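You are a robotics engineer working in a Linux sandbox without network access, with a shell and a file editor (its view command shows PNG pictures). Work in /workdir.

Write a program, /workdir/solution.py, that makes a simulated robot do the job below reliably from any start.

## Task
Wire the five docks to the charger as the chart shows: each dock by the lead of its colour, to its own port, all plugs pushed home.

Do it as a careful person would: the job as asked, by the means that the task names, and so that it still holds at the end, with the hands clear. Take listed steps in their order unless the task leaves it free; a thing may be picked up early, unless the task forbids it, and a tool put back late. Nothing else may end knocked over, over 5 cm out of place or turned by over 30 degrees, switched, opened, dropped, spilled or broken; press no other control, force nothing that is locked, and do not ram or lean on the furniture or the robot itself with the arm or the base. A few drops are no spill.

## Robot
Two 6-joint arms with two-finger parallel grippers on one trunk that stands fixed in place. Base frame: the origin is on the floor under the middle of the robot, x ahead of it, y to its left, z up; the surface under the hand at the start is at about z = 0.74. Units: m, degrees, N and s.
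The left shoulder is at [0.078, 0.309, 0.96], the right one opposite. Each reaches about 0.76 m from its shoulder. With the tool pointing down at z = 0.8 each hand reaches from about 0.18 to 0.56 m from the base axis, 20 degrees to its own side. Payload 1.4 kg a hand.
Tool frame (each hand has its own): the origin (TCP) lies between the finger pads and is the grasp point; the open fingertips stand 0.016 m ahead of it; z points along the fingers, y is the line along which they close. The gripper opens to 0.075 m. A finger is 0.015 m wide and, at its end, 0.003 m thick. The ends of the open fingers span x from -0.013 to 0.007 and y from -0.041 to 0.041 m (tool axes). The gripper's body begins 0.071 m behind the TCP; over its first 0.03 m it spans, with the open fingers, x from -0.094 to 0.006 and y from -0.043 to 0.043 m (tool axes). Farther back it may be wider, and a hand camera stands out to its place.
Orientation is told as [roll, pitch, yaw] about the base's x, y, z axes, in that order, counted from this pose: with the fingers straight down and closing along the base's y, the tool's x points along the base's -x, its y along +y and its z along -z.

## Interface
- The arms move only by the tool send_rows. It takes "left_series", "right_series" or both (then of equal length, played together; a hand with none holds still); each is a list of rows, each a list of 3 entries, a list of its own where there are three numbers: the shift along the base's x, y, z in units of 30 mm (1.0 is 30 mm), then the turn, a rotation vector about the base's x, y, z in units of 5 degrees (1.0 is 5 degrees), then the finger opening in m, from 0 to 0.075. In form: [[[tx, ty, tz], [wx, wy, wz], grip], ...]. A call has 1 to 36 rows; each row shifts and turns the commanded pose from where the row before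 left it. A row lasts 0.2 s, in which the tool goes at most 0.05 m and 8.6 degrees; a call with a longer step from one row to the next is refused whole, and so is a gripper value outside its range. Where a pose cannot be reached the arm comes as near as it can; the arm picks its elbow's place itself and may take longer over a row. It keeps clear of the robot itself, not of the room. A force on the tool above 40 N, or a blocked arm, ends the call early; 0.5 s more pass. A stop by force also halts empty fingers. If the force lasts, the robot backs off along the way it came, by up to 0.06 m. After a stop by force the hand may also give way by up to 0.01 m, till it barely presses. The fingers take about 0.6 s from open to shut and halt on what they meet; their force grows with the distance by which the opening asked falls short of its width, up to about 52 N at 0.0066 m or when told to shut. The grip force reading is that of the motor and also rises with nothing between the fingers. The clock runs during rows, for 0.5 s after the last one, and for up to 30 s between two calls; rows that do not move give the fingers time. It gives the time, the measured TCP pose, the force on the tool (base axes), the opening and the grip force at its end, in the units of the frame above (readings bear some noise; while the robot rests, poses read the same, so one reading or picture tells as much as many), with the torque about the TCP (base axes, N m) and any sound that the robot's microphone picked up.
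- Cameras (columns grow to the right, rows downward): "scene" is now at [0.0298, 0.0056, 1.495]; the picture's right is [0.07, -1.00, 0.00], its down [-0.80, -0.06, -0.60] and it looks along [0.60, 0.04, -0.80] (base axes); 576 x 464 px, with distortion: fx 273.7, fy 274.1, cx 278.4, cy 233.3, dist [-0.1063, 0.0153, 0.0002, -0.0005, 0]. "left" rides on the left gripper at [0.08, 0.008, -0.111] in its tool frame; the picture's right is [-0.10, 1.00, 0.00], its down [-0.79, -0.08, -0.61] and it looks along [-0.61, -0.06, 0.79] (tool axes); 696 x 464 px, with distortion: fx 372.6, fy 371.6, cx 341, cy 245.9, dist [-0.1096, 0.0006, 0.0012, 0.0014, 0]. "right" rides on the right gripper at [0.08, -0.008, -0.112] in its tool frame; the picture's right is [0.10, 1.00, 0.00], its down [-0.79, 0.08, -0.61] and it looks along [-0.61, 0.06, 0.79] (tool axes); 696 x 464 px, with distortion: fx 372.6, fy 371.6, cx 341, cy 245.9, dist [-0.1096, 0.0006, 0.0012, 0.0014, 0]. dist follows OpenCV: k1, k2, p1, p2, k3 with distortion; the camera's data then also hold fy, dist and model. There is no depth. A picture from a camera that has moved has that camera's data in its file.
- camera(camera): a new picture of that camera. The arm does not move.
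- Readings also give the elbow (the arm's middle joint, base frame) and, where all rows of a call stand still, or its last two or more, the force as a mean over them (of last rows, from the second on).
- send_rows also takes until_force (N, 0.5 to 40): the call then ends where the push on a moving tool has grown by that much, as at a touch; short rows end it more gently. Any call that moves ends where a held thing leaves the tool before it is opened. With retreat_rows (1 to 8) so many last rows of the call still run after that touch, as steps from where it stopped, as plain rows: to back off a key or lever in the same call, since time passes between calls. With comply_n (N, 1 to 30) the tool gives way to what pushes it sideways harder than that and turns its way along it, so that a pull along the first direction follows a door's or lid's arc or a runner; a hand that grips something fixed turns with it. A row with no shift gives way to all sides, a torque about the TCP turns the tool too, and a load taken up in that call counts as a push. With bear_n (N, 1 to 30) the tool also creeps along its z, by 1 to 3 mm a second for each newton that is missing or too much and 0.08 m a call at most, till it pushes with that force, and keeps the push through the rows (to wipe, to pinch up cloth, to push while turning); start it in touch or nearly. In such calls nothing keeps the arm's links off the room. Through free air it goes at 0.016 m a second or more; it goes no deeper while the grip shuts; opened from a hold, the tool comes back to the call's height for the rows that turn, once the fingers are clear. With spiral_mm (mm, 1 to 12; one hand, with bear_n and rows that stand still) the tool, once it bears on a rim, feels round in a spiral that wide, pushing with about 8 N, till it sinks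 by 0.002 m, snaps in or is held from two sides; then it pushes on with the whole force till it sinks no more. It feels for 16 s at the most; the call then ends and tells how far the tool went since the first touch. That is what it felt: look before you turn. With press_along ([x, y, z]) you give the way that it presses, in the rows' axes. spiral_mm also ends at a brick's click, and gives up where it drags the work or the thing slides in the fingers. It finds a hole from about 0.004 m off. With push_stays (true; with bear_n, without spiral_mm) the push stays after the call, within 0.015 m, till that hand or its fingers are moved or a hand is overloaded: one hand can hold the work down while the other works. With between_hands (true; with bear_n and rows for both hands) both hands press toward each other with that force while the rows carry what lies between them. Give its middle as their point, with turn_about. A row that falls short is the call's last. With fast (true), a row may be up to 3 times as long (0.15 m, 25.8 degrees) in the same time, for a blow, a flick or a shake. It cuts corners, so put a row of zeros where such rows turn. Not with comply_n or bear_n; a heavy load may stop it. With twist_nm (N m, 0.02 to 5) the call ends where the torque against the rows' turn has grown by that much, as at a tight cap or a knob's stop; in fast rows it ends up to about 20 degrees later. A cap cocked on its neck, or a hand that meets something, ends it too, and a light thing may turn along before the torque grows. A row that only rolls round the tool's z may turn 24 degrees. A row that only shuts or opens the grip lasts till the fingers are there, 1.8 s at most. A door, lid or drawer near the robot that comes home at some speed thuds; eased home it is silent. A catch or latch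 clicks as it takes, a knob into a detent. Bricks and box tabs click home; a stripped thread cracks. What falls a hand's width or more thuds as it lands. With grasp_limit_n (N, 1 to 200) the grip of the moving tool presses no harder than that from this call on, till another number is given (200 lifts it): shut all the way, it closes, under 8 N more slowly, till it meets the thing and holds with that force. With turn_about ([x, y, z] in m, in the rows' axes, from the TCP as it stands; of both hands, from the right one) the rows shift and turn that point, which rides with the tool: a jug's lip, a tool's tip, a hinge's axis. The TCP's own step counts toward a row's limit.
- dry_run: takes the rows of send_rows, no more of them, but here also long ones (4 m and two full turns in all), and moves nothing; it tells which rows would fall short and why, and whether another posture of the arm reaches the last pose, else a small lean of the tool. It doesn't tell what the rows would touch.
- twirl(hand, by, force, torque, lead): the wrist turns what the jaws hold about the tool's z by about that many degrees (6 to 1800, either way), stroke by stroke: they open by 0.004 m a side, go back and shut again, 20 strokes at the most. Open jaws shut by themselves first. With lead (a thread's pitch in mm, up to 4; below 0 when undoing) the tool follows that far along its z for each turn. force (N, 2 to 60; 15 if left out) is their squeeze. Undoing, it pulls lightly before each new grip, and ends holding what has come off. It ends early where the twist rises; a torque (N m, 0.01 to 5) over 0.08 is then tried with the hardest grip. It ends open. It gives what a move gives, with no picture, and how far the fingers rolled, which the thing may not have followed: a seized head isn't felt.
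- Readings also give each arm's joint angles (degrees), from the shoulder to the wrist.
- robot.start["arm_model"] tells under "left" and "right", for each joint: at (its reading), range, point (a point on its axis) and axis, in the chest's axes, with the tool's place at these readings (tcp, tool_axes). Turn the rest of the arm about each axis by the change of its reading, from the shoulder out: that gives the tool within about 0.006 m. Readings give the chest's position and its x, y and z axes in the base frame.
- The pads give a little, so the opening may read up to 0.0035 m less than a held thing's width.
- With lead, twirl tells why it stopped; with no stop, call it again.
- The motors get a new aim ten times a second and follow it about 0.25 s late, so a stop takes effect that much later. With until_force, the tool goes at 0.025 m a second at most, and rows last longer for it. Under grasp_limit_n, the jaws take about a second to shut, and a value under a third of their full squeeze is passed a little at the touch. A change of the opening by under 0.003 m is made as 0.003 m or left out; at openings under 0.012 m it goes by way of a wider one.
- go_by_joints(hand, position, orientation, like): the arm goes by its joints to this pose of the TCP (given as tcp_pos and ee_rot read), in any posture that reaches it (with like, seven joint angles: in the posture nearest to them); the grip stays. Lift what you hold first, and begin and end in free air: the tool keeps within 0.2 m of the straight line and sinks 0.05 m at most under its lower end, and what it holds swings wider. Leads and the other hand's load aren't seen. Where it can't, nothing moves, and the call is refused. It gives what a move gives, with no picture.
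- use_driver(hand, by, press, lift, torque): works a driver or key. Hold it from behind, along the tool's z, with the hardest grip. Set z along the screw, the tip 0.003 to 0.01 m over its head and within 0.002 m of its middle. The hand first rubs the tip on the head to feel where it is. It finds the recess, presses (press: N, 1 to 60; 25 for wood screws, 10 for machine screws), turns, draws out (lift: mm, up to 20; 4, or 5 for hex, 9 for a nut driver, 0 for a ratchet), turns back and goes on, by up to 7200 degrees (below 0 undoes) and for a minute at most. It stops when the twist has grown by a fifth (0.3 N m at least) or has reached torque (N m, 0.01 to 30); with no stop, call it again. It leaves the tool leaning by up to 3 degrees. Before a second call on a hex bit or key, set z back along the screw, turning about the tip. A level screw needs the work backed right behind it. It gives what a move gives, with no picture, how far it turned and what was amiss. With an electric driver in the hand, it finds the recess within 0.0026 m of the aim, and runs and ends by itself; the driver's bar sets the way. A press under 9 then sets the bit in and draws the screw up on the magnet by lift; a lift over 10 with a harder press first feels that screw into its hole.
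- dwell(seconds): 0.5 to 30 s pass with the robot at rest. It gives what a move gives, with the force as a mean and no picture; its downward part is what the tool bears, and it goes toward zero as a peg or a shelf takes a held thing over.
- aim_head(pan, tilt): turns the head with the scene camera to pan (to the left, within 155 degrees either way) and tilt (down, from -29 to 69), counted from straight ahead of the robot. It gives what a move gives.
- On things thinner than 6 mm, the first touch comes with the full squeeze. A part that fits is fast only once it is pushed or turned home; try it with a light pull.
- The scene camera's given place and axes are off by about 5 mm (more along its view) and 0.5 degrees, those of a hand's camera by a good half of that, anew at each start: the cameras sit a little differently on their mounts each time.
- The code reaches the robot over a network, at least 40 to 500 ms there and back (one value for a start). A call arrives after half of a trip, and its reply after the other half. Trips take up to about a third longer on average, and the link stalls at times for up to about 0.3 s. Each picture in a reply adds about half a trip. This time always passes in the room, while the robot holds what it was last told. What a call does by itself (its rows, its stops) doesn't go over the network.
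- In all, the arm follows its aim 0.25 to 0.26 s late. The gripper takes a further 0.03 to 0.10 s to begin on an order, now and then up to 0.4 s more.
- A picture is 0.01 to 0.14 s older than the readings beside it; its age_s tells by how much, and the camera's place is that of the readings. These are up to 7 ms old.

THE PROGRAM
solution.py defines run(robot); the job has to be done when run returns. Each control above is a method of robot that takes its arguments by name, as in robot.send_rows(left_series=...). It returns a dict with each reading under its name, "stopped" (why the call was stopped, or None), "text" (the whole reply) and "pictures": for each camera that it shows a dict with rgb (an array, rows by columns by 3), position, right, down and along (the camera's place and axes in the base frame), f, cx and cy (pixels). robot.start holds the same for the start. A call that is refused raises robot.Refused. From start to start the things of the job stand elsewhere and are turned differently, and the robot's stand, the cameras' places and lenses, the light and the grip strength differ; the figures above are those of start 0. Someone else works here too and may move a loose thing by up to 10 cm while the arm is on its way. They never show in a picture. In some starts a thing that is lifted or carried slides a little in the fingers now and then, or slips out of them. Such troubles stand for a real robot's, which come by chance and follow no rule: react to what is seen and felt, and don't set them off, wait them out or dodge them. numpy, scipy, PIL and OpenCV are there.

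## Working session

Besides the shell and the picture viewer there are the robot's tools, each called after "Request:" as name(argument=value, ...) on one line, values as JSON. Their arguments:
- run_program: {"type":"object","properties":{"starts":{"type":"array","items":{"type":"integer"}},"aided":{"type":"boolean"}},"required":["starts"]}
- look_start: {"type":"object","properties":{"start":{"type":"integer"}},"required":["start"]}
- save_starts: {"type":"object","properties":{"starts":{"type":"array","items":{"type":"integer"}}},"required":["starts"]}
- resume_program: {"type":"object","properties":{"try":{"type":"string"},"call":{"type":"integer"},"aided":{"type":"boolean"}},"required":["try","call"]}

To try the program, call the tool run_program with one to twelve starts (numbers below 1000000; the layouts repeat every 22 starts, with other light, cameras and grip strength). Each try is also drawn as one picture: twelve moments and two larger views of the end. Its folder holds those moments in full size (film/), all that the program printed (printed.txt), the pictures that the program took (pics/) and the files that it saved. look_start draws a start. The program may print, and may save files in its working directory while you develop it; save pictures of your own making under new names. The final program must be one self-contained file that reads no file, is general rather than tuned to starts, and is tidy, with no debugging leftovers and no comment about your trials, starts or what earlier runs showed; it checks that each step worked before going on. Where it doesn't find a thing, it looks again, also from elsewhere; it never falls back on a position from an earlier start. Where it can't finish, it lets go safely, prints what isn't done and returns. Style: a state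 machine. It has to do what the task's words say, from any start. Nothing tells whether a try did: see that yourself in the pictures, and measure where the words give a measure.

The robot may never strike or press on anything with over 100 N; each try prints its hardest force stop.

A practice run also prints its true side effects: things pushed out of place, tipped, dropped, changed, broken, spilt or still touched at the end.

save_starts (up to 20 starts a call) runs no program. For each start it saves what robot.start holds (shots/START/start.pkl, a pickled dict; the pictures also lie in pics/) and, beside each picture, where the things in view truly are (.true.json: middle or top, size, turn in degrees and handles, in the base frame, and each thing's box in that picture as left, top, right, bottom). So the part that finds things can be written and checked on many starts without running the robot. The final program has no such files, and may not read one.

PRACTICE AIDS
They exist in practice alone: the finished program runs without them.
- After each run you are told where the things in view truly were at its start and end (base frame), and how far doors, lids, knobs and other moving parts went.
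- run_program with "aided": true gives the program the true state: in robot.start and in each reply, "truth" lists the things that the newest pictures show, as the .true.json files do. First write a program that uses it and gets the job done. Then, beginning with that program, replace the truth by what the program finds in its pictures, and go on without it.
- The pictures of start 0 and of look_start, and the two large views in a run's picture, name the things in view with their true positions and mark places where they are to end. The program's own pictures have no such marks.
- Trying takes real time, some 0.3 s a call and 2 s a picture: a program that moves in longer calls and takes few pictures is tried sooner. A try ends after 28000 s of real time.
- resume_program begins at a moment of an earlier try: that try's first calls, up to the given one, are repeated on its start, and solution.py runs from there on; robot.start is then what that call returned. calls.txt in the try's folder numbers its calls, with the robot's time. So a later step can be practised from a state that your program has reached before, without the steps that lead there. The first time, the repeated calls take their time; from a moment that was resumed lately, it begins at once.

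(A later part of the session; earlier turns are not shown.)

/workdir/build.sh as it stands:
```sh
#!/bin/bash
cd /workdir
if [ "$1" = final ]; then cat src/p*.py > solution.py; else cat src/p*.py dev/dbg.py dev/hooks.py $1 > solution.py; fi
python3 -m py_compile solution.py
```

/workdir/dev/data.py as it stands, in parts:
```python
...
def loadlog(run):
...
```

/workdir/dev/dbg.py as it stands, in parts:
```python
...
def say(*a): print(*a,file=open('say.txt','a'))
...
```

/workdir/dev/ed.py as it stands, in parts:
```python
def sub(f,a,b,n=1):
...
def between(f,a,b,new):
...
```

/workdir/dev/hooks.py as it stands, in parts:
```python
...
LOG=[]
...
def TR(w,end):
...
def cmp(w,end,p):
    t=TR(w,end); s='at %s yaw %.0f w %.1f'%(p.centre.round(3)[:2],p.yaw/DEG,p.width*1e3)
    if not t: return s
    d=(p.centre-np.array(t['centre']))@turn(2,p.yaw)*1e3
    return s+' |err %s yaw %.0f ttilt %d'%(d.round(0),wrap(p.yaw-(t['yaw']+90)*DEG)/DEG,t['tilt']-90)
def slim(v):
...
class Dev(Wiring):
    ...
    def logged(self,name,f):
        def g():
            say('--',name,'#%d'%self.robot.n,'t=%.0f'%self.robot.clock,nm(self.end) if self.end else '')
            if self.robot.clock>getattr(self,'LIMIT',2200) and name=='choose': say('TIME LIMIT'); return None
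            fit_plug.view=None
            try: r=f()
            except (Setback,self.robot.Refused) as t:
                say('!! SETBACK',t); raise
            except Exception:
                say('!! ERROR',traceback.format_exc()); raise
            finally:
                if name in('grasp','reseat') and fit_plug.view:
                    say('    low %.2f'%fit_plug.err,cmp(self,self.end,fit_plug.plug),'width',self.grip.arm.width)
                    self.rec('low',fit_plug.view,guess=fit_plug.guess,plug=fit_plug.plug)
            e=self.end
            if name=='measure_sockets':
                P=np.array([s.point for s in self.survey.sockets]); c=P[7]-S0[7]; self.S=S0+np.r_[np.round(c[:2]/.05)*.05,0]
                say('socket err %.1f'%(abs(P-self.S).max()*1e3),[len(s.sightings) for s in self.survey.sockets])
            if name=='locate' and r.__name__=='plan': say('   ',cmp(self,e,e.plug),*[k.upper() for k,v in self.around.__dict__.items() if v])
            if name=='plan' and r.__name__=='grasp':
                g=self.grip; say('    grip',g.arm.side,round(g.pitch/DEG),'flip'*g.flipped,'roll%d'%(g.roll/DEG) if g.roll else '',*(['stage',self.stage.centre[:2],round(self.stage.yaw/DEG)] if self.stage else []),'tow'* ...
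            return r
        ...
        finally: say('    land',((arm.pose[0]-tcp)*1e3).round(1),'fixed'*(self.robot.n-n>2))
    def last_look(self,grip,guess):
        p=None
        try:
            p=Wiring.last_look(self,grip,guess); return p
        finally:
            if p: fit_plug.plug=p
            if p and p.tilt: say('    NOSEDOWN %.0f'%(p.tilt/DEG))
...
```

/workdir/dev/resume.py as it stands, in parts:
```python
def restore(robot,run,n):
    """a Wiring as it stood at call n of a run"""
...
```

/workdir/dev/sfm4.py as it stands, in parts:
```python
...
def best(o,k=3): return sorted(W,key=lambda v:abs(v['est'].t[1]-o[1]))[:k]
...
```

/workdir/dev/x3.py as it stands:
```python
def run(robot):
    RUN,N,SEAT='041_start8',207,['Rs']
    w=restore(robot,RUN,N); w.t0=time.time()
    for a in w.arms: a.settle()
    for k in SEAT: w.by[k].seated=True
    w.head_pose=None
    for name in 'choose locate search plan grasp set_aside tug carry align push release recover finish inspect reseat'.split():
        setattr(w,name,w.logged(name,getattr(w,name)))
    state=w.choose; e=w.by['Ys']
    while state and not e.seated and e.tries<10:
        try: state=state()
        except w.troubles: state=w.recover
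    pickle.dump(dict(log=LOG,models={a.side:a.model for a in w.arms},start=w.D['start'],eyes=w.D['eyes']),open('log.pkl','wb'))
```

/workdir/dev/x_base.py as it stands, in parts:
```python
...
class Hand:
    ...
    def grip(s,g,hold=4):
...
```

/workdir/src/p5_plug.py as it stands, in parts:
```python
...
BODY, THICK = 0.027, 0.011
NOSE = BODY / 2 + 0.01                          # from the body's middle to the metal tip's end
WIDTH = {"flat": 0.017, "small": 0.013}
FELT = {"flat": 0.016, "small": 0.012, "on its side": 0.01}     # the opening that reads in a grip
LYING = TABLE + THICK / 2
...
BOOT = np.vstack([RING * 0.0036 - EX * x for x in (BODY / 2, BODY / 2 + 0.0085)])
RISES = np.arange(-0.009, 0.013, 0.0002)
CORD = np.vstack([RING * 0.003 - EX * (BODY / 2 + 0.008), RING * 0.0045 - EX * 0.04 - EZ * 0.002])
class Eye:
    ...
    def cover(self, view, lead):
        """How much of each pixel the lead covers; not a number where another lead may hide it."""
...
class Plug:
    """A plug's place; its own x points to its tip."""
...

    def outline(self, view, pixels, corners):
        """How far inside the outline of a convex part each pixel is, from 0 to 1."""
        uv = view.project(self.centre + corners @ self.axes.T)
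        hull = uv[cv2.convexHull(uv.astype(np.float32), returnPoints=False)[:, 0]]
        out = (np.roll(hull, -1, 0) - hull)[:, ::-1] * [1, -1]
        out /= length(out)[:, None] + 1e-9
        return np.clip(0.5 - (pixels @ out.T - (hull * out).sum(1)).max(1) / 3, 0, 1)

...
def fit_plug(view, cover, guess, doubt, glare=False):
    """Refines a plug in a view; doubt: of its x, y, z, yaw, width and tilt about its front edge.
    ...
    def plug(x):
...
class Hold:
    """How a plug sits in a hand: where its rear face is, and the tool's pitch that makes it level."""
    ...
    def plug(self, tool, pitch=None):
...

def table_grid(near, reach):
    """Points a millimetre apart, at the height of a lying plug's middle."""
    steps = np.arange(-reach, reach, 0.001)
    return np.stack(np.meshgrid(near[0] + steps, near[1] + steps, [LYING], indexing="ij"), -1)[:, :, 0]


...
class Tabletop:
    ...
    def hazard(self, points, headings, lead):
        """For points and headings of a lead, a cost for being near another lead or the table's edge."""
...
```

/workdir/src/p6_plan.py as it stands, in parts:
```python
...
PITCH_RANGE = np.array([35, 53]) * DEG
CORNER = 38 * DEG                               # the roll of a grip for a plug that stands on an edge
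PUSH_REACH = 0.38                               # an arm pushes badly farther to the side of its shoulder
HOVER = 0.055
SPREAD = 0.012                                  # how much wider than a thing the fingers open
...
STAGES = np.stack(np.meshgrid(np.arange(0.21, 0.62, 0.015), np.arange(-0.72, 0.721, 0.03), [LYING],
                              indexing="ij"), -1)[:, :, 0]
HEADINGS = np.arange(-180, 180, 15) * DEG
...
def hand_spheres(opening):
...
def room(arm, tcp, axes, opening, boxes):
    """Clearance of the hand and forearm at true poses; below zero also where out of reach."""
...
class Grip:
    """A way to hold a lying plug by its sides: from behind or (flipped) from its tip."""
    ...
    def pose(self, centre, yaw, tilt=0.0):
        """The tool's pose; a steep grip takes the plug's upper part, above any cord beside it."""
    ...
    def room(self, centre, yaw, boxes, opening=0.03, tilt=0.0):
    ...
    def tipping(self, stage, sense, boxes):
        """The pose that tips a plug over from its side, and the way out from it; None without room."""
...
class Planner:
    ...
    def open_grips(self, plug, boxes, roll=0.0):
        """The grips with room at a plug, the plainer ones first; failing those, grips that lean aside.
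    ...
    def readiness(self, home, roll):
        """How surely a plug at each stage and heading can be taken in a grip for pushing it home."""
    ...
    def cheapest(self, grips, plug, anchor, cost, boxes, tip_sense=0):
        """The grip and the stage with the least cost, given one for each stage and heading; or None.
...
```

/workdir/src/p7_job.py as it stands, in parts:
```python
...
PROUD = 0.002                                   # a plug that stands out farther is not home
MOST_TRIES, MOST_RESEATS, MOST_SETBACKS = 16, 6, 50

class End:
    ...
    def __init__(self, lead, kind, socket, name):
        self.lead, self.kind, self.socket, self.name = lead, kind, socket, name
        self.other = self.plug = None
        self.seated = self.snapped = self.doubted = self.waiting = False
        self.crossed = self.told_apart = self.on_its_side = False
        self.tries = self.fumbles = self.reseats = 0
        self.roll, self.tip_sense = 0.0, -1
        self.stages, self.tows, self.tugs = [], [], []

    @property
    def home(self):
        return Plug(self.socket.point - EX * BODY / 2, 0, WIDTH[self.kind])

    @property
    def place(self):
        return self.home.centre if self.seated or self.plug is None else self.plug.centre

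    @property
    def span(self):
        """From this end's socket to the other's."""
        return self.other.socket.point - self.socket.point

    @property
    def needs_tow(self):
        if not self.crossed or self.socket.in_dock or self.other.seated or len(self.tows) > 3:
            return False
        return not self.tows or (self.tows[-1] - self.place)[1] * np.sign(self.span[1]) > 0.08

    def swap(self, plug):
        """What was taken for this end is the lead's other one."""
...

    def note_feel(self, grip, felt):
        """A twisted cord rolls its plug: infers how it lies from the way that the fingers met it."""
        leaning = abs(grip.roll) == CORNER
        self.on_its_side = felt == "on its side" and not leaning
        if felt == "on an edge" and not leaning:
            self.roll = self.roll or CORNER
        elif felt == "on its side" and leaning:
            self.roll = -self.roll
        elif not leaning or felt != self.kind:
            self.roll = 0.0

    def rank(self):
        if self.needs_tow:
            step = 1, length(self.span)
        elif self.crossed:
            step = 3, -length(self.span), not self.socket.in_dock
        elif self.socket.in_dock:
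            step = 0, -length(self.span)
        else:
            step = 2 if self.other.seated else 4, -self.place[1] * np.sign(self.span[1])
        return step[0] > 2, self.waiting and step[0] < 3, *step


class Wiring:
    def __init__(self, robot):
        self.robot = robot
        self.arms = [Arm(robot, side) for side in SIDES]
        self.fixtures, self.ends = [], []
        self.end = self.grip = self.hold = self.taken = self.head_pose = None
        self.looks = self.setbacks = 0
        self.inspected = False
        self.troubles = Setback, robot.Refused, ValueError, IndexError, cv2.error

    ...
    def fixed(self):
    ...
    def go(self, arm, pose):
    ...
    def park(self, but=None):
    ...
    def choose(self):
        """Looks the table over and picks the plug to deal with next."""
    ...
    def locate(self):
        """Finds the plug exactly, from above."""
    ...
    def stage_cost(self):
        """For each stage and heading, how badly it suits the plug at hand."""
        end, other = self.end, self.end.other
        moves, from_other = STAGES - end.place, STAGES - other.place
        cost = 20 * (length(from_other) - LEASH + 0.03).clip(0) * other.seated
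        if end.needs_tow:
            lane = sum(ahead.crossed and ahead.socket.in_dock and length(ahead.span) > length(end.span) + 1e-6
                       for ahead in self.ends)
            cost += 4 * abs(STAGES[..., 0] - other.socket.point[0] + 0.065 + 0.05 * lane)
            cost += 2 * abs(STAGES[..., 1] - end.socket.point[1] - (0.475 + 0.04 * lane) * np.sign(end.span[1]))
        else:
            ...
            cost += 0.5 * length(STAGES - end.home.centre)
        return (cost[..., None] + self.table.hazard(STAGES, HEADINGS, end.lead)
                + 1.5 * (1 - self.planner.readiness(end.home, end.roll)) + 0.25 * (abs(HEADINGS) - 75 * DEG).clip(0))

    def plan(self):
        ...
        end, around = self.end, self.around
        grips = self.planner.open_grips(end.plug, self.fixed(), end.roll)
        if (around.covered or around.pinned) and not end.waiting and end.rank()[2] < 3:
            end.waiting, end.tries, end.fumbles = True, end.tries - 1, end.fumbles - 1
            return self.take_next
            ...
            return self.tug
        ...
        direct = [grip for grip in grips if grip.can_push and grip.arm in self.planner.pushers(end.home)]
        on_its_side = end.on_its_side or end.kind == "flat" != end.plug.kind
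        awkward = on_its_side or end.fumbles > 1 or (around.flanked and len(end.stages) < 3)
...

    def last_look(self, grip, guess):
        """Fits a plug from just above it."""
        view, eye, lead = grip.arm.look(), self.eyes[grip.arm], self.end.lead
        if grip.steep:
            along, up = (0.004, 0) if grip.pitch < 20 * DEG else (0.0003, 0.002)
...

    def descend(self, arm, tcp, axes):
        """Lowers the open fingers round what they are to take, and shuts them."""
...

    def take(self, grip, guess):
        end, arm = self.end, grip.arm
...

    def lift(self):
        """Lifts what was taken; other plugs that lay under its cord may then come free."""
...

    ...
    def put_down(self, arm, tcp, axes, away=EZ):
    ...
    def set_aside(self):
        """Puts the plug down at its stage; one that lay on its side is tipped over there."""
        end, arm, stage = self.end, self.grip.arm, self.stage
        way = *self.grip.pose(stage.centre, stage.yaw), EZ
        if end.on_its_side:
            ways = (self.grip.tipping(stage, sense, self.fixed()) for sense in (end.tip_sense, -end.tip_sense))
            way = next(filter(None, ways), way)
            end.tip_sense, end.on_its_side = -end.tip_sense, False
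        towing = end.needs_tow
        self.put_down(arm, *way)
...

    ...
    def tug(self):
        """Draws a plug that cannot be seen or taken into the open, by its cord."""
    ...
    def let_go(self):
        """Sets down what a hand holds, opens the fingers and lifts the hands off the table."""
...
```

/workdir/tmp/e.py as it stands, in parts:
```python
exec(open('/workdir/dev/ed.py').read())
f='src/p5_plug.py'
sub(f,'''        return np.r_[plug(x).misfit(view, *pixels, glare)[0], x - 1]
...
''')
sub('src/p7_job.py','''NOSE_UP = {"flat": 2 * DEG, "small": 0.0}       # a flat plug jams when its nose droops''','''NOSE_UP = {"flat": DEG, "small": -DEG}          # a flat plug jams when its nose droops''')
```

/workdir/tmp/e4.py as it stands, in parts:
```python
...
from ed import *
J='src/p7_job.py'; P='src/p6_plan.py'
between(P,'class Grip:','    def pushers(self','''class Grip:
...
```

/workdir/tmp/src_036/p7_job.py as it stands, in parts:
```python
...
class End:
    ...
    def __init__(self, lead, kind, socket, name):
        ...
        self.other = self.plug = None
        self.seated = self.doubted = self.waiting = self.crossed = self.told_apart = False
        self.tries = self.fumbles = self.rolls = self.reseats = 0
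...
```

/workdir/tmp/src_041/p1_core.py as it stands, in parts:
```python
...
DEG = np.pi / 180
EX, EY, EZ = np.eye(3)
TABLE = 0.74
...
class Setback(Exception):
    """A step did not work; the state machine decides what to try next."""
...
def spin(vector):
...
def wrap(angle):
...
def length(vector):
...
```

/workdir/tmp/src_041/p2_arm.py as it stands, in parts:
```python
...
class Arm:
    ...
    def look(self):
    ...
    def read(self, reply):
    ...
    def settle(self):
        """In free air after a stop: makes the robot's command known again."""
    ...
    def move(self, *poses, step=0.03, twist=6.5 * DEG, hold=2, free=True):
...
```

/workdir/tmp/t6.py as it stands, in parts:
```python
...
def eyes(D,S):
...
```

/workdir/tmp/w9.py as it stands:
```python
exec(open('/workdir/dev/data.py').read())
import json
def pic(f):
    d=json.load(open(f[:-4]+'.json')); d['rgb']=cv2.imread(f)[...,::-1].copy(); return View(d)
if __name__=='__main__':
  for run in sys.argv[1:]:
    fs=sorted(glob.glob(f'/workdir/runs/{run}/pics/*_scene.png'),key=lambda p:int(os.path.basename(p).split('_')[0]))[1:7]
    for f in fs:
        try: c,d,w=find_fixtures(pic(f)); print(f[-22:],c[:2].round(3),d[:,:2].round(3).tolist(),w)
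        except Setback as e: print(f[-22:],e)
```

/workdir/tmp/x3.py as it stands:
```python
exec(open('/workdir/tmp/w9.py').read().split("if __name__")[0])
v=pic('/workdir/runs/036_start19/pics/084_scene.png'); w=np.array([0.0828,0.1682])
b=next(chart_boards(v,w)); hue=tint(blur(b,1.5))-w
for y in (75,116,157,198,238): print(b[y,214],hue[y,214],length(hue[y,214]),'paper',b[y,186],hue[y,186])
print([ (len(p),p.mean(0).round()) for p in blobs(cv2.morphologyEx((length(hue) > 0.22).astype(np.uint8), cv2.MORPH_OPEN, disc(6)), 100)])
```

View /workdir/tmp/a.png

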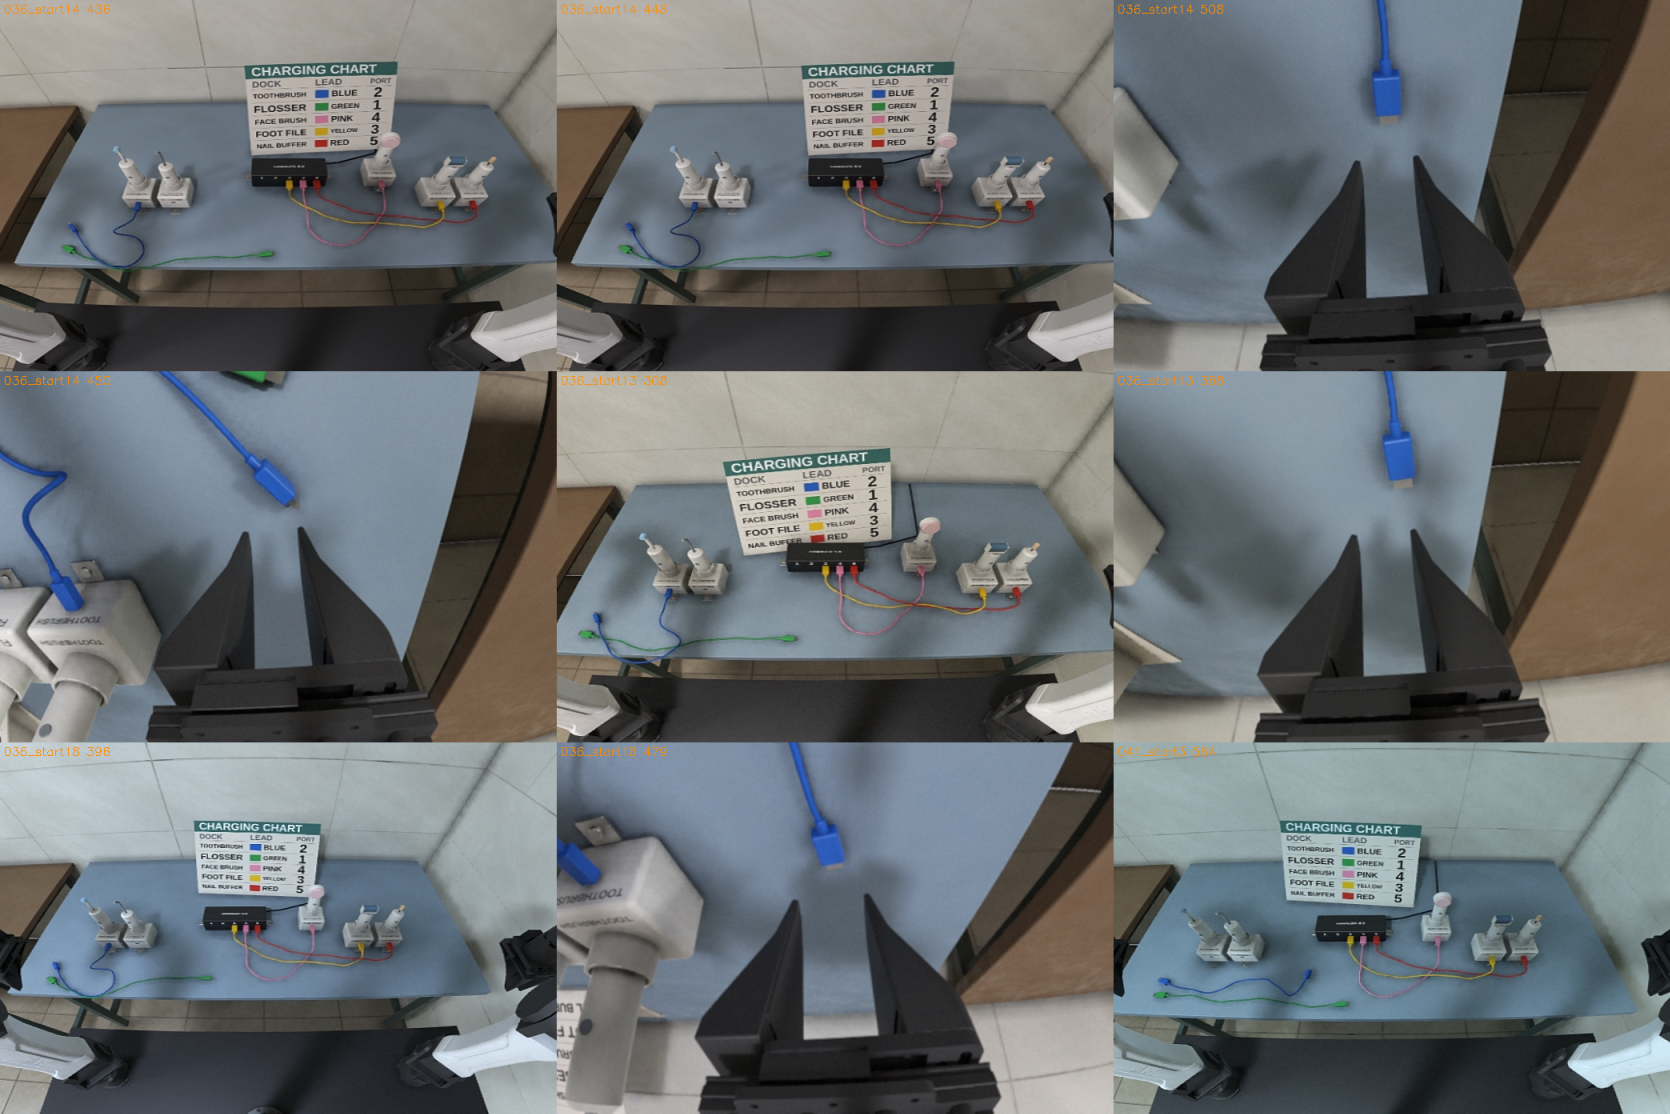

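```bash
cd /workdir; cat > dev/x2.py <<'E'

def run(robot):
    RUN,N,NAME,SEAT,MOVES=CASE
    w=restore(robot,RUN,N)
    for a in w.arms: a.settle()
    for k in SEAT: w.by[k].seated=True
    w.head_pose=None; e=w.by[NAME]
    def H(tag):
        w.park(); w.choose(); w.end=e; o=[]
        for x in (e,e.other):
            t=TR(w,x); o.append((t['centre'],t['yaw'],t['tilt']-90,round((t['foot_top_z'][1]-t['foot_top_z'][0])*1e3)))
        say('##',tag,w.robot.n,*o)
    H('start')
    for what,*par in MOVES:
        for _ in range(3):
            w.end=e
            if w.locate()==w.plan: break
        w.end=e
        try:
            if what=='tug': w.tug(); H(what); continue
            grips=w.planner.open_grips(e.plug,w.fixed())
            st=Plug(e.plug.centre,e.plug.yaw,e.plug.width)
            if what=='swing':
                sense,yaw=par
                cost=(length(STAGES-e.plug.centre)[...,None]+0.3*abs(wrap(HEADINGS-e.plug.yaw-yaw*DEG)))
                g,st=w.planner.cheapest([g for g in grips if g.steep],e.plug,e.other.place,cost,w.fixed(),sense); say('   stage',st.centre,st.yaw/DEG)
            else: g=max(grips,key=lambda g:(not g.flipped,g.pitch))
            arm=g.arm; w.grip=g; w.stage=st
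            try: w.take(g,e.plug)
            except Setback as s: say('  ',s)
            say('   grip',arm.side,g.pitch/DEG,g.flipped,'w',arm.width)
            w.taken=(arm,*arm.pose); w.lift()
            tcp,axes=g.pose(st.centre,st.yaw)
            if what=='swing':
                way=g.tipping(e.plug,sense,w.fixed())
                if way: w.go(arm,(way[0]+EZ*0.03,way[1])); say('   tipped first')
                w.put_down(arm,*g.tipping(st,sense,w.fixed()))
            if what=='nose':
                ang,back,roll=par
                R=spin(st.axes[:,0]*roll*DEG)@spin(st.axes[:,1]*ang*DEG); c=st.centre-st.axes[:,0]*back+EZ*(NOSE*np.sin(ang*DEG))
                p=c+R@(tcp-st.centre); say('   room',room(arm,p,R@axes,0.02,w.fixed()))
                w.put_down(arm,p,R@axes)
            if what=='high':
                up,fwd=par
                arm.move((tcp+EZ*up,axes)); w.put_down(arm,tcp+st.axes[:,0]*fwd,axes)
        except Setback as s: say('  ',s); w.let_go()
        H((what,*par))
    pickle.dump(dict(log=LOG,models={a.side:a.model for a in w.arms},start=w.D['start'],eyes=w.D['eyes']),open('log.pkl','wb'))
E
echo "CASE='041_start3',564,'Bs','Rs Rf Ys Yf Ps Pf'.split(),[('nose',60,0.02,0),('nose',60,0.02,20),('swing',1,-60),('swing',-1,60),('tug',),('tug',)]" > dev/case.py; ./build.sh "dev/resume.py dev/x2.py dev/case.py"
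```

```text
(no output)
```

Request:
resume_program(try="041_start3", call=564, aided=true)

```text
start 3: the program ran to its end; ended at 1593 s after 89 calls; force stops 1, the hardest at 40 N; side effects: none; picture: runs/046_start3/film.png
truly, at the start (base frame, m): blue lead middle [0.387, 0.136, 0.742]; blue flat plug middle [0.378, 0.382, 0.745], turned 2.0 degrees; blue small plug middle [0.394, -0.11, 0.745], turned -178.0 degrees; green lead middle [0.294, -0.012, 0.742]; green flat plug middle [0.288, 0.234, 0.745], turned 2.0 degrees; green small plug middle [0.301, -0.256, 0.745], turned -178.0 degrees; pink lead middle [0.442, 0.018, 0.742]; pink flat plug middle [0.457, 0.264, 0.745], turned -3.0 degrees; pink small plug middle [0.427, -0.227, 0.745], turned 177.0 degrees; yellow lead middle [0.363, 0.132, 0.745]; yellow flat plug middle [0.33, 0.368, 0.745], turned 6.0 degrees; yellow small plug middle [0.336, -0.096, 0.746], turned 162.0 degrees; red lead middle [0.361, -0.041, 0.742]; red flat plug middle [0.361, 0.197, 0.745], turned -3.0 degrees; red small plug middle [0.375, -0.28, 0.745], turned -178.0 degrees; cordless flosser middle [0.483, 0.39, 0.881], turned -90.0 degrees
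truly, at the end (base frame, m): blue lead middle [0.372, 0.388, 0.753]; blue flat plug middle [0.34, 0.589, 0.745], turned 20.0 degrees; blue small plug middle [0.334, 0.229, 0.746], turned -138.0 degrees; green lead middle [0.29, 0.355, 0.742]; green flat plug middle [0.307, 0.6, 0.745], turned 0.0 degrees; green small plug middle [0.288, 0.109, 0.745], turned -173.0 degrees; pink lead middle [0.383, -0.029, 0.753]; pink flat plug middle [0.501, 0.059, 0.774], turned -91.0 degrees; pink small plug middle [0.501, -0.15, 0.774], turned -90.0 degrees; yellow lead middle [0.392, -0.083, 0.756]; yellow flat plug middle [0.501, 0.095, 0.774], turned -89.0 degrees; yellow small plug middle [0.421, -0.289, 0.774], turned -94.0 degrees; red lead middle [0.401, -0.174, 0.761]; red flat plug middle [0.501, 0.023, 0.774], turned -89.0 degrees; red small plug middle [0.42, -0.38, 0.774], turned -92.0 degrees; cordless toothbrush middle [0.483, 0.48, 0.883], turned -90.0 degrees
```

```bash
cd /workdir; cat runs/046_start3/say.txt
```

```text
## start 568 ([0.388, 0.206, 0.747], -101.0, 0, 15) ([0.355, 0.611, 0.745], -22.0, 0, 11)
    land [-0.3  0.4 -0.2] 
   grip left 48.0 False w 0.0101
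   room 0.03604806815920306
## ('nose', 60, 0.02, 0) 582 ([0.348, 0.18, 0.748], -147.0, 0, 17) ([0.353, 0.604, 0.745], -2.0, 0, 11)
    land [ 2.8 -2.8  0.1] fixed
   grip left 48.0 False w 0.0101
   room 0.06951530645767312
## ('nose', 60, 0.02, 20) 597 ([0.32, 0.195, 0.746], -153.0, 0, 13) ([0.352, 0.587, 0.745], 0.0, 0, 11)
   stage [0.375  0.15   0.7455] -119.99999999999999
    land [-1.   0.2 -1.1] 
   grip left 28.0 False w 0.0101
## ('swing', 1, -60) 611 ([0.379, 0.15, 0.748], -155.0, 0, 17) ([0.352, 0.587, 0.745], 2.0, 0, 11)
   stage [0.375  0.15   0.7455] 0.0
    land [-1.7 -1.8 -1.9] 
   grip left 28.0 False w 0.0101
## ('swing', -1, 60) 625 ([0.37, 0.145, 0.748], -113.0, 0, 15) ([0.352, 0.569, 0.745], -5.0, 0, 11)
    piece [0.316 0.18 ] left 0 to [0.33 0.3 ]
    land [-3.7  1.6  1.3] fixed
## tug 640 ([0.355, 0.245, 0.746], 53.0, 0, 13) ([0.345, 0.578, 0.745], 5.0, 0, 11)
    piece [0.356 0.32 ] left 15 to [0.315 0.42 ]
    land [-1.  -2.9  3.2] fixed
   the fingers closed to 0.0 m on the cord of the blue lead's dock plug
## ('tug',) 653 ([0.334, 0.229, 0.746], -138.0, 0, 13) ([0.34, 0.589, 0.745], 20.0, 0, 11)
```

```bash
cd /workdir; python3 - <<'E'
exec(open('dev/ed.py').read())
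P='src/p6_plan.py'
sub(P,"CORNER = 38 * DEG                               # the roll of a grip for a plug that stands on an edge\n","MOST_LEAN = 45 * DEG                            # how far the hand can roll with a plug on the table\n")
Q='src/p5_plug.py'
sub(Q,"RISES = np.arange(","ROLLS = np.arange(-75, 91, 15) * DEG\nRISES = np.arange(")
sub(Q,'''    def outline(self''','''    def rolled(self, roll):
        """This plug on the table, rolled about its own axis."""
        height = (self.width * abs(np.sin(roll)) + THICK * np.cos(roll)) / 2
        return Plug([*self.centre[:2], TABLE + height], self.yaw, self.width, roll=roll)

    def outline(self''')
sub(Q,"def table_grid(",'''def best_roll(view, cover, plug, rolls):
    """A twisted cord rolls its plug: tells which of some rolls fits a view best."""
    doubt = [0.003, 0.005, 0.001, 3 * DEG, 0.0003, 0]
    return min(rolls, key=lambda roll: fit_plug(view, cover, plug.rolled(roll), doubt)[1])


def table_grid(''')
J='src/p7_job.py'
sub(J,"self.crossed = self.told_apart = self.on_its_side = False","self.crossed = self.told_apart = False")
sub(J,"        self.roll, self.tip_sense = 0.0, -1\n","        self.roll = 0.0\n")
between(J,"    def note_feel(","    def rank(self):","")
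sub(J,"    @property\n    def needs_tow",'''    @property
    def lean(self):
        """The hand's roll for taking the plug by its sides."""
        return np.clip(self.roll, -MOST_LEAN, MOST_LEAN)

    @property
    def on_its_side(self):
        return abs(self.roll - self.lean) > 20 * DEG

    @property
    def needs_tow''')
sub(J,"        return step[0] > 2, self.waiting","        return self.tries > MOST_TRIES / 2, step[0] > 2, self.waiting")
sub(J,"end.rank()[2] < 3","end.rank()[3] < 3")
sub(J,"MOST_TRIES, MOST_RESEATS, MOST_SETBACKS = 16, 6, 50","MOST_TRIES, MOST_RESEATS, MOST_SETBACKS = 30, 6, 70")
sub(J,"self.planner.readiness(end.home, end.roll))","self.planner.readiness(end.home, end.lean))")
sub(J,"        return (cost[..., None] + self.table.hazard(STAGES, HEADINGS, end.lead)\n","        swing = 0.5 * (60 * DEG - abs(wrap(HEADINGS - end.plug.yaw))).clip(0) * end.on_its_side\n        return (cost[..., None] + self.table.hazard(STAGES, HEADINGS, end.lead) + swing\n")
sub(J,'''        grips = self.planner.open_grips(end.plug, self.fixed(), end.roll)
''','''        if end.kind == "flat" != end.plug.kind and not end.on_its_side:
            end.roll = np.copysign(90 * DEG, end.roll)
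        grips = self.planner.open_grips(end.plug, self.fixed(), end.lean)
''')
between(J,'        on_its_side = end.on_its_side or',"    def last_look(",
'''        awkward = end.on_its_side or end.fumbles > 1 or (around.flanked and len(end.stages) < 3)
        if direct and not end.needs_tow and not (steep and awkward):
            self.grip, self.stage = direct[0], None
            return self.grasp
        cost = self.stage_cost()
        for self.tip_sense in (-np.sign(end.roll), np.sign(end.roll), 0) if end.on_its_side else (0,):
            choice = self.planner.cheapest(steep or grips, end.plug, end.other.place, cost, self.fixed(), self.tip_sense)
            if choice:
                self.grip, self.stage = choice
                return self.grasp
        return self.tug

''')
between(J,"    def last_look(","        if grip.steep:",'''    def last_look(self, view, grip, guess):
        """Fits a plug from just above it."""
        eye, lead = self.eyes[grip.arm], self.end.lead
''')
between(J,"    def take(self","    def lift(self)",'''    def feel(self, view, grip, plug):
        """Tells from the fingers' opening how they hold a plug, and notes how it lay."""
        end, arm = self.end, grip.arm
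        felt = next((name for name, width in FELT.items() if abs(arm.width - width) < 0.001), None)
        may_be_rolled = not grip.steep or plug.width > WIDTH[end.kind] + 0.001
        off = abs(wrap(2 * (ROLLS - grip.roll * (-1) ** grip.flipped))) / 2
        if felt == end.other.kind == end.plug.kind and not end.other.seated:
            end.swap(plug)
            return felt
        if felt == "on its side":
            rolls = ROLLS[off > 50 * DEG]
        elif may_be_rolled and 0.0012 < arm.width - FELT[end.kind] < 0.0045:
            felt, rolls = "on an edge", ROLLS[abs(off - 42 * DEG) < 20 * DEG]
        else:
            end.roll = 0.0 if grip.steep else end.roll
            return felt
        guess = Plug(end.plug.centre, plug.yaw, WIDTH[end.kind])
        end.roll = best_roll(view, self.eyes[arm].cover(view, end.lead), guess, rolls)
        return felt

    def take(self, grip, guess):
        end, arm = self.end, grip.arm
        self.park(but=arm)
        arm.grip = WIDTH[end.kind] + SPREAD
        if grip.roll and not grip.steep:
            guess = Plug(guess.centre, guess.yaw, WIDTH[end.kind]).rolled(grip.roll)
            arm.grip -= SPREAD / 4
        tcp, axes = grip.pose(guess.centre, guess.yaw)
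        self.go(arm, (tcp + EZ * HOVER, axes))
        arm.move((tcp + EZ * 0.025, axes), step=0.015)
        view = arm.look()
        plug = self.last_look(view, grip, guess)
        tilt = plug.tilt if grip.room(plug.centre, plug.yaw, self.fixed(), arm.grip, plug.tilt) > 0.002 else 0
        if plug.tilt < tilt - 9 * DEG:
            raise Setback(f"{end.name} lies nose down")
        tcp, axes = grip.pose(plug.centre, plug.yaw, tilt)
        if tilt:
            arm.move((tcp + EZ * 0.025, axes), step=0.015)
        if grip.steep and end.fumbles % 3 == 1:
            end.fumbles += 1                    # where a steep grip fails, only the cord can be taken
        self.descend(arm, tcp, axes)
        felt = self.feel(view, grip, plug)
        rolled = felt in ("on an edge", "on its side")
        if felt != end.kind and not (rolled and self.stage):
            end.fumbles -= rolled and not (grip.roll or self.around.flanked)
            raise Setback(f"the fingers closed to {arm.width} m on {end.name}")
        end.plug, plug.width = plug, WIDTH[end.kind]
        self.grip, self.hold, self.taken, self.rounds = grip, Hold(plug, arm.pose), (arm, tcp, axes), 0

''')
between(J,'''        """Puts the plug down at its stage''',"        towing = end.needs_tow",'''        """Puts the plug down at its stage; one that lay on its side is tipped over there."""
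        end, arm, stage = self.end, self.grip.arm, self.stage
        way = self.grip.pose(stage.centre, stage.yaw)
        if self.tip_sense and end.on_its_side:
            way, end.roll = self.grip.tipping(stage, self.tip_sense, self.fixed()), -self.tip_sense * MOST_LEAN
''')
sub(J,"        self.looks = self.setbacks = 0\n","        self.looks = self.setbacks = self.tip_sense = 0\n")
H='dev/hooks.py'
sub(H,"    def last_look(self,grip,guess):","    def feel(self,*a):\n        v,g,p,er=fit_plug.view,fit_plug.guess,fit_plug.plug,fit_plug.err\n        r=Wiring.feel(self,*a); fit_plug.view,fit_plug.guess,fit_plug.plug,fit_plug.err=v,g,p,er\n        if r and r.startswith('on'): say('    ROLL',r,round(self.end.roll/DEG))\n        return r\n    def last_look(self,view,grip,guess):")
sub(H,"Wiring.last_look(self,grip,guess)","Wiring.last_look(self,view,grip,guess)")
sub(H,"'tow'*int(e.needs_tow))","'tow'*int(e.needs_tow),'tip%d'%self.tip_sense if self.stage and self.tip_sense else '')")
sub(H,"+' |err %s yaw %.0f ttilt %d'%(d.round(0),wrap(p.yaw-(t['yaw']+90)*DEG)/DEG,t['tilt']-90)","+' |err %s yaw %.0f ttilt %d'%(d.round(0),wrap(p.yaw-(t['yaw']+90)*DEG)/DEG,t['tilt']-90)+(' h%.0f'%(np.ptp(t['foot_top_z'])*1e3) if np.ptp(t['foot_top_z'])>0.0125 else '')")
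E
cat > tmp/r4.py <<'E'
exec(open('/workdir/dev/data.py').read())
D=loadlog('041_start8'); arm=D['arms']['right']
for w in (.013,.017):
  for r in (0,30,45):
    p=Plug([.38,-.3,LYING],0,w).rolled(r*DEG); tcp,ax=Grip(arm,43*DEG,r*DEG).pose(p.centre,0)
    for o in (w+(.009 if r else .012),w):
        c,rad=hand_spheres(o); z=(tcp+c@ax.T)[:,2]-rad-TABLE; print(w,r,round(o,3),'fingers %.1f palm %.1f'%(z[:18].min()*1e3,z[18:].min()*1e3))
E
python3 tmp/r4.py
sed -i "s/RUN,N,SEAT='041_start8',207,\['Rs'\]/RUN,N,NAME,SEAT=CASE/; s/w.by\['Ys'\]/w.by[NAME]/; s/e.tries<10/e.tries<14/" dev/x3.py; echo "CASE='041_start3',564,'Bs','Rs Rf Ys Yf Ps Pf'.split()" > dev/case.py; ./build.sh "dev/resume.py dev/x3.py dev/case.py"
```

```text
0.013 0 0.025 fingers 5.8 palm 22.1
0.013 0 0.013 fingers 5.8 palm 22.1
0.013 30 0.022 fingers 3.6 palm 21.2
0.013 30 0.013 fingers 5.8 palm 21.2
0.013 45 0.022 fingers 0.8 palm 15.2
0.013 45 0.013 fingers 4.0 palm 15.2
0.017 0 0.029 fingers 5.8 palm 22.1
0.017 0 0.017 fingers 5.8 palm 22.1
0.017 30 0.026 fingers 3.6 palm 22.2
0.017 30 0.017 fingers 5.8 palm 22.2
0.017 45 0.026 fingers 0.8 palm 16.6
0.017 45 0.017 fingers 4.0 palm 16.6
```

Request:
resume_program(try="041_start3", call=564, aided=true)

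```text
start 3: the program ran to its end; ended at 1809 s after 186 calls; force stops 0; side effects: none; picture: runs/047_start3/film.png
truly, at the start (base frame, m): blue lead middle [0.387, 0.136, 0.742]; blue flat plug middle [0.378, 0.382, 0.745], turned 2.0 degrees; blue small plug middle [0.394, -0.11, 0.745], turned -178.0 degrees; green lead middle [0.294, -0.012, 0.742]; green flat plug middle [0.288, 0.234, 0.745], turned 2.0 degrees; green small plug middle [0.301, -0.256, 0.745], turned -178.0 degrees; pink lead middle [0.442, 0.018, 0.742]; pink flat plug middle [0.457, 0.264, 0.745], turned -3.0 degrees; pink small plug middle [0.427, -0.227, 0.745], turned 177.0 degrees; yellow lead middle [0.363, 0.132, 0.745]; yellow flat plug middle [0.33, 0.368, 0.745], turned 6.0 degrees; yellow small plug middle [0.336, -0.096, 0.746], turned 162.0 degrees; red lead middle [0.361, -0.041, 0.742]; red flat plug middle [0.361, 0.197, 0.745], turned -3.0 degrees; red small plug middle [0.375, -0.28, 0.745], turned -178.0 degrees; cordless flosser middle [0.483, 0.39, 0.881], turned -90.0 degrees
truly, at the end (base frame, m): blue lead middle [0.353, 0.313, 0.747]; blue flat plug middle [0.344, 0.55, 0.745], turned -1.0 degrees; blue small plug middle [0.388, 0.119, 0.749], turned -112.0 degrees; green lead middle [0.287, 0.424, 0.742]; green flat plug middle [0.315, 0.659, 0.745], turned -17.0 degrees; green small plug middle [0.292, 0.183, 0.745], turned 178.0 degrees; pink lead middle [0.383, -0.029, 0.753]; pink flat plug middle [0.501, 0.059, 0.774], turned -91.0 degrees; pink small plug middle [0.501, -0.15, 0.774], turned -90.0 degrees; yellow lead middle [0.392, -0.083, 0.756]; yellow flat plug middle [0.501, 0.095, 0.774], turned -89.0 degrees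; yellow small plug middle [0.421, -0.289, 0.774], turned -94.0 degrees; red lead middle [0.401, -0.174, 0.761]; red flat plug middle [0.501, 0.023, 0.774], turned -89.0 degrees; red small plug middle [0.42, -0.38, 0.774], turned -92.0 degrees; cordless face brush middle [0.563, -0.15, 0.865], turned -90.0 degrees
```

```bash
cd /workdir; python3 dev/brief.py $(ls runs | tail -1) | cut -c1-400; echo "CASE='041_start8',289,'Ys','Rs'.split()" > dev/case.py; ./build.sh "dev/resume.py dev/x3.py dev/case.py"
```

```text
Gf #568 at [0.309 0.601] yaw 90 w 16.4 grip left 0 stage [0.315 0.66] 75 tow low 0.01 0.016
Bf #582 at [0.356 0.611] yaw 68 w 16.4 grip left 0 stage [0.36 0.6] 45 tow low 0.01 0.0164
Bs #596 notseen near [0.38 0.2] true [0.388, 0.204, 0.746] at [0.391 0.204] yaw -12 w 10.7 h13 grip left 43 land [1.2 -1.7 -0.7] fixed ROLL on its side 90 !! SETBACK the fingers closed to 0.0101 m on Bs low 0.03 0.0101 recover#606
Bs #611 at [0.395 0.201] yaw -16 w 11.5 h14 grip left 15 stage [0.39 0.24] 15 tip-1 ROLL on its side 90 low 0.01 0.0101
Bs #623 notseen near [0.39 0.24] true [0.381, 0.232, 0.747] at [0.383 0.232] yaw -15 w 11.1 h14 grip left 43 roll45 land [6.5 -2.7 -2.1] fixed !! SETBACK the fingers closed to 0.0 m on Bs low 0.09 0.0 recover#633
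Bs #637 at [0.388 0.242] yaw -4 w 11.0 h13 grip left 15 stage [0.45 0.27] -30 ROLL on its side 90 low 0.01 0.0101
Bs #649 at [0.449 0.265] yaw -3 w 10.9 h13 grip left 15 stage [0.39 0.3] 15 tip-1 ROLL on its side 90 low 0.01 0.0101
Bs #661 at [0.384 0.283] yaw -17 w 10.4 h13 grip left 43 roll45 land [-0.8 -1.2 -1.8] fixed !! SETBACK the fingers closed to 0.0 m on Bs low 0.09 0.0 recover#669
Bs #673 at [0.391 0.295] yaw -14 w 10.6 h13 grip left 0 stage [0.435 0.21] -45 ROLL on its side 90 low 0.01 0.0101
Bs #685 at [0.437 0.209] yaw -42 w 13.1 h17 grip left 28 stage [0.39 0.18] 0 tip-1 ROLL on its side 60 low 0.05 0.0101
Bs #697 at [0.388 0.181] yaw -10 w 13.3 h16 grip left 43 roll45 land [4.5 -2 -0.8] fixed !! SETBACK the fingers closed to 0.0 m on Bs low 0.08 0.0 recover#705
Bs #709 at [0.393 0.189] yaw -7 w 12.1 h15 grip left 0 stage [0.435 0.15] -60 ROLL on its side 90 low 0.02 0.0101
Bs #721 at [0.434 0.153] yaw -42 w 12.7 h17 grip left 0 stage [0.39 0.12] -15 tip-1 ROLL on an edge 60 low 0.03 0.0156
Bs #733 notseen near [0.39 0.12] true [0.388, 0.119, 0.749]
Bs #737 at [0.345 0.55] yaw 89 w 16.0 h17 grip left 0 stage [0.345 0.6] 0 !! SETBACK the fingers closed to 0.0164 m on Bs low 0.01 0.0164 recover#744
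Bs #748 at [0.39 0.118] yaw -23 w 14.4 h17 
```

Request:
resume_program(try="041_start8", call=289, aided=true)

```text
start 8: the program ran to its end; ended at 976 s after 167 calls; force stops 0; side effects: none; picture: runs/048_start8/film.png
truly, at the start (base frame, m): blue lead middle [0.406, 0.111, 0.742]; blue flat plug middle [0.403, 0.357, 0.745], turned 1.0 degrees; blue small plug middle [0.409, -0.135, 0.745], turned -179.0 degrees; green lead middle [0.32, 0.006, 0.742]; green flat plug middle [0.265, 0.243, 0.745], turned 23.0 degrees; green small plug middle [0.35, -0.236, 0.745], turned -172.0 degrees; pink lead middle [0.462, 0.104, 0.742]; pink flat plug middle [0.465, 0.35, 0.745], turned -1.0 degrees; pink small plug middle [0.459, -0.142, 0.745], turned 179.0 degrees; yellow lead middle [0.319, 0.126, 0.743]; yellow flat plug middle [0.301, 0.368, 0.745], turned 11.0 degrees; yellow small plug middle [0.324, -0.118, 0.745], turned -180.0 degrees; red lead middle [0.362, 0.105, 0.742]; red flat plug middle [0.364, 0.351, 0.745], turned 0.0 degrees; red small plug middle [0.361, -0.14, 0.745], turned 180.0 degrees; cordless foot file middle [0.483, -0.24, 0.86], turned -90.0 degrees
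truly, at the end (base frame, m): blue lead middle [0.406, 0.111, 0.742]; blue flat plug middle [0.403, 0.357, 0.745], turned 1.0 degrees; blue small plug middle [0.409, -0.135, 0.745], turned 179.0 degrees; green lead middle [0.315, 0.004, 0.742]; green flat plug middle [0.265, 0.244, 0.745], turned 18.0 degrees; green small plug middle [0.351, -0.239, 0.745], turned -172.0 degrees; pink lead middle [0.462, 0.104, 0.742]; pink flat plug middle [0.465, 0.35, 0.745], turned -1.0 degrees; pink small plug middle [0.459, -0.142, 0.745], turned 179.0 degrees; yellow lead middle [0.273, -0.184, 0.751]; yellow flat plug middle [0.322, -0.103, 0.747], turned -34.0 degrees; yellow small plug middle [0.421, -0.24, 0.774], turned -90.0 degrees; red lead middle [0.298, -0.201, 0.747]; red flat plug middle [0.389, -0.027, 0.746], turned -50.0 degrees; red small plug middle [0.419, -0.331, 0.773], turned -88.0 degrees; cordless foot file middle [0.483, -0.24, 0.86], turned -90.0 degrees
the yellow lead's dock plug is home
```

```bash
cd /workdir; python3 dev/brief.py $(ls runs | tail -1) | cut -c1-400
```

```text
Ys #293 at [0.364 -0.446] yaw -49 w 11.1 h13 grip right 43 ROLL on its side 90 !! SETBACK the fingers closed to 0.01 m on Ys low 0.05 0.01 recover#300
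Ys #304 at [0.364 -0.447] yaw -50 w 11.1 h13 grip right 15 stage [0.36 -0.36] 15 tip-1 ROLL on its side 90 low 0.01 0.01
Ys #316 at [0.354 -0.409] yaw -11 w 11.1 h13 grip right 43 roll45 land [6.3 -5.3 -1.7] fixed !! SETBACK the fingers closed to 0.0 m on Ys low 0.07 0.0 recover#324
Ys #328 at [0.357 -0.399] yaw -3 w 11.3 h13 grip right 0 stage [0.39 -0.42] 0 ROLL on its side 90 low 0.01 0.01
Ys #340 at [0.385 -0.42] yaw -11 w 11.0 h13 grip right 28 stage [0.36 -0.3] 15 tip-1 ROLL on its side 90 low 0.01 0.0096
Ys #352 at [0.362 -0.3] yaw 43 w 11.7 ttilt -5 h17 grip right 28 stage [0.45 -0.42] 0 ROLL on its side 90 low 0.02 0.01
Ys #364 at [0.452 -0.419] yaw -10 w 10.8 h13 grip right 15 stage [0.42 -0.48] -60 tip1 ROLL on its side 90 low 0.01 0.01
Ys #376 at [0.422 -0.476] yaw -48 w 11.1 h13 grip right 0 stage [0.435 -0.54] 15 ROLL on its side 90 low 0.01 0.01
Ys #388 at [0.437 -0.537] yaw -9 w 10.8 h14 grip right 28 stage [0.345 -0.54] -60 tip-1 ROLL on its side 90 low 0.01 0.01
Ys #400 at [0.342 -0.554] yaw -42 w 11.2 h13 grip right 43 roll45 land [3 -7.4 -0.4] fixed !! SETBACK the fingers closed to 0.0 m on Ys low 0.10 0.0 recover#408
Ys #412 at [0.349 -0.549] yaw -35 w 11.3 h13 grip right 15 stage [0.495 -0.45] -30 ROLL on its side 90 low 0.01 0.01
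Ys #424 at [0.493 -0.451] yaw -9 w 12.7 ttilt 8 h17 grip right 28 stage [0.375 0.03] 30 tip-1 low 0.01 0.0118
Ys #436 at [0.363 0.031] yaw 10 w 13.2 ttilt -7 h16 grip right 43 NOSEDOWN -7 land [-0.7 -1 0.5] fixed low 0.08 0.0118 align#448 [-0 0.6] push *snap 
```

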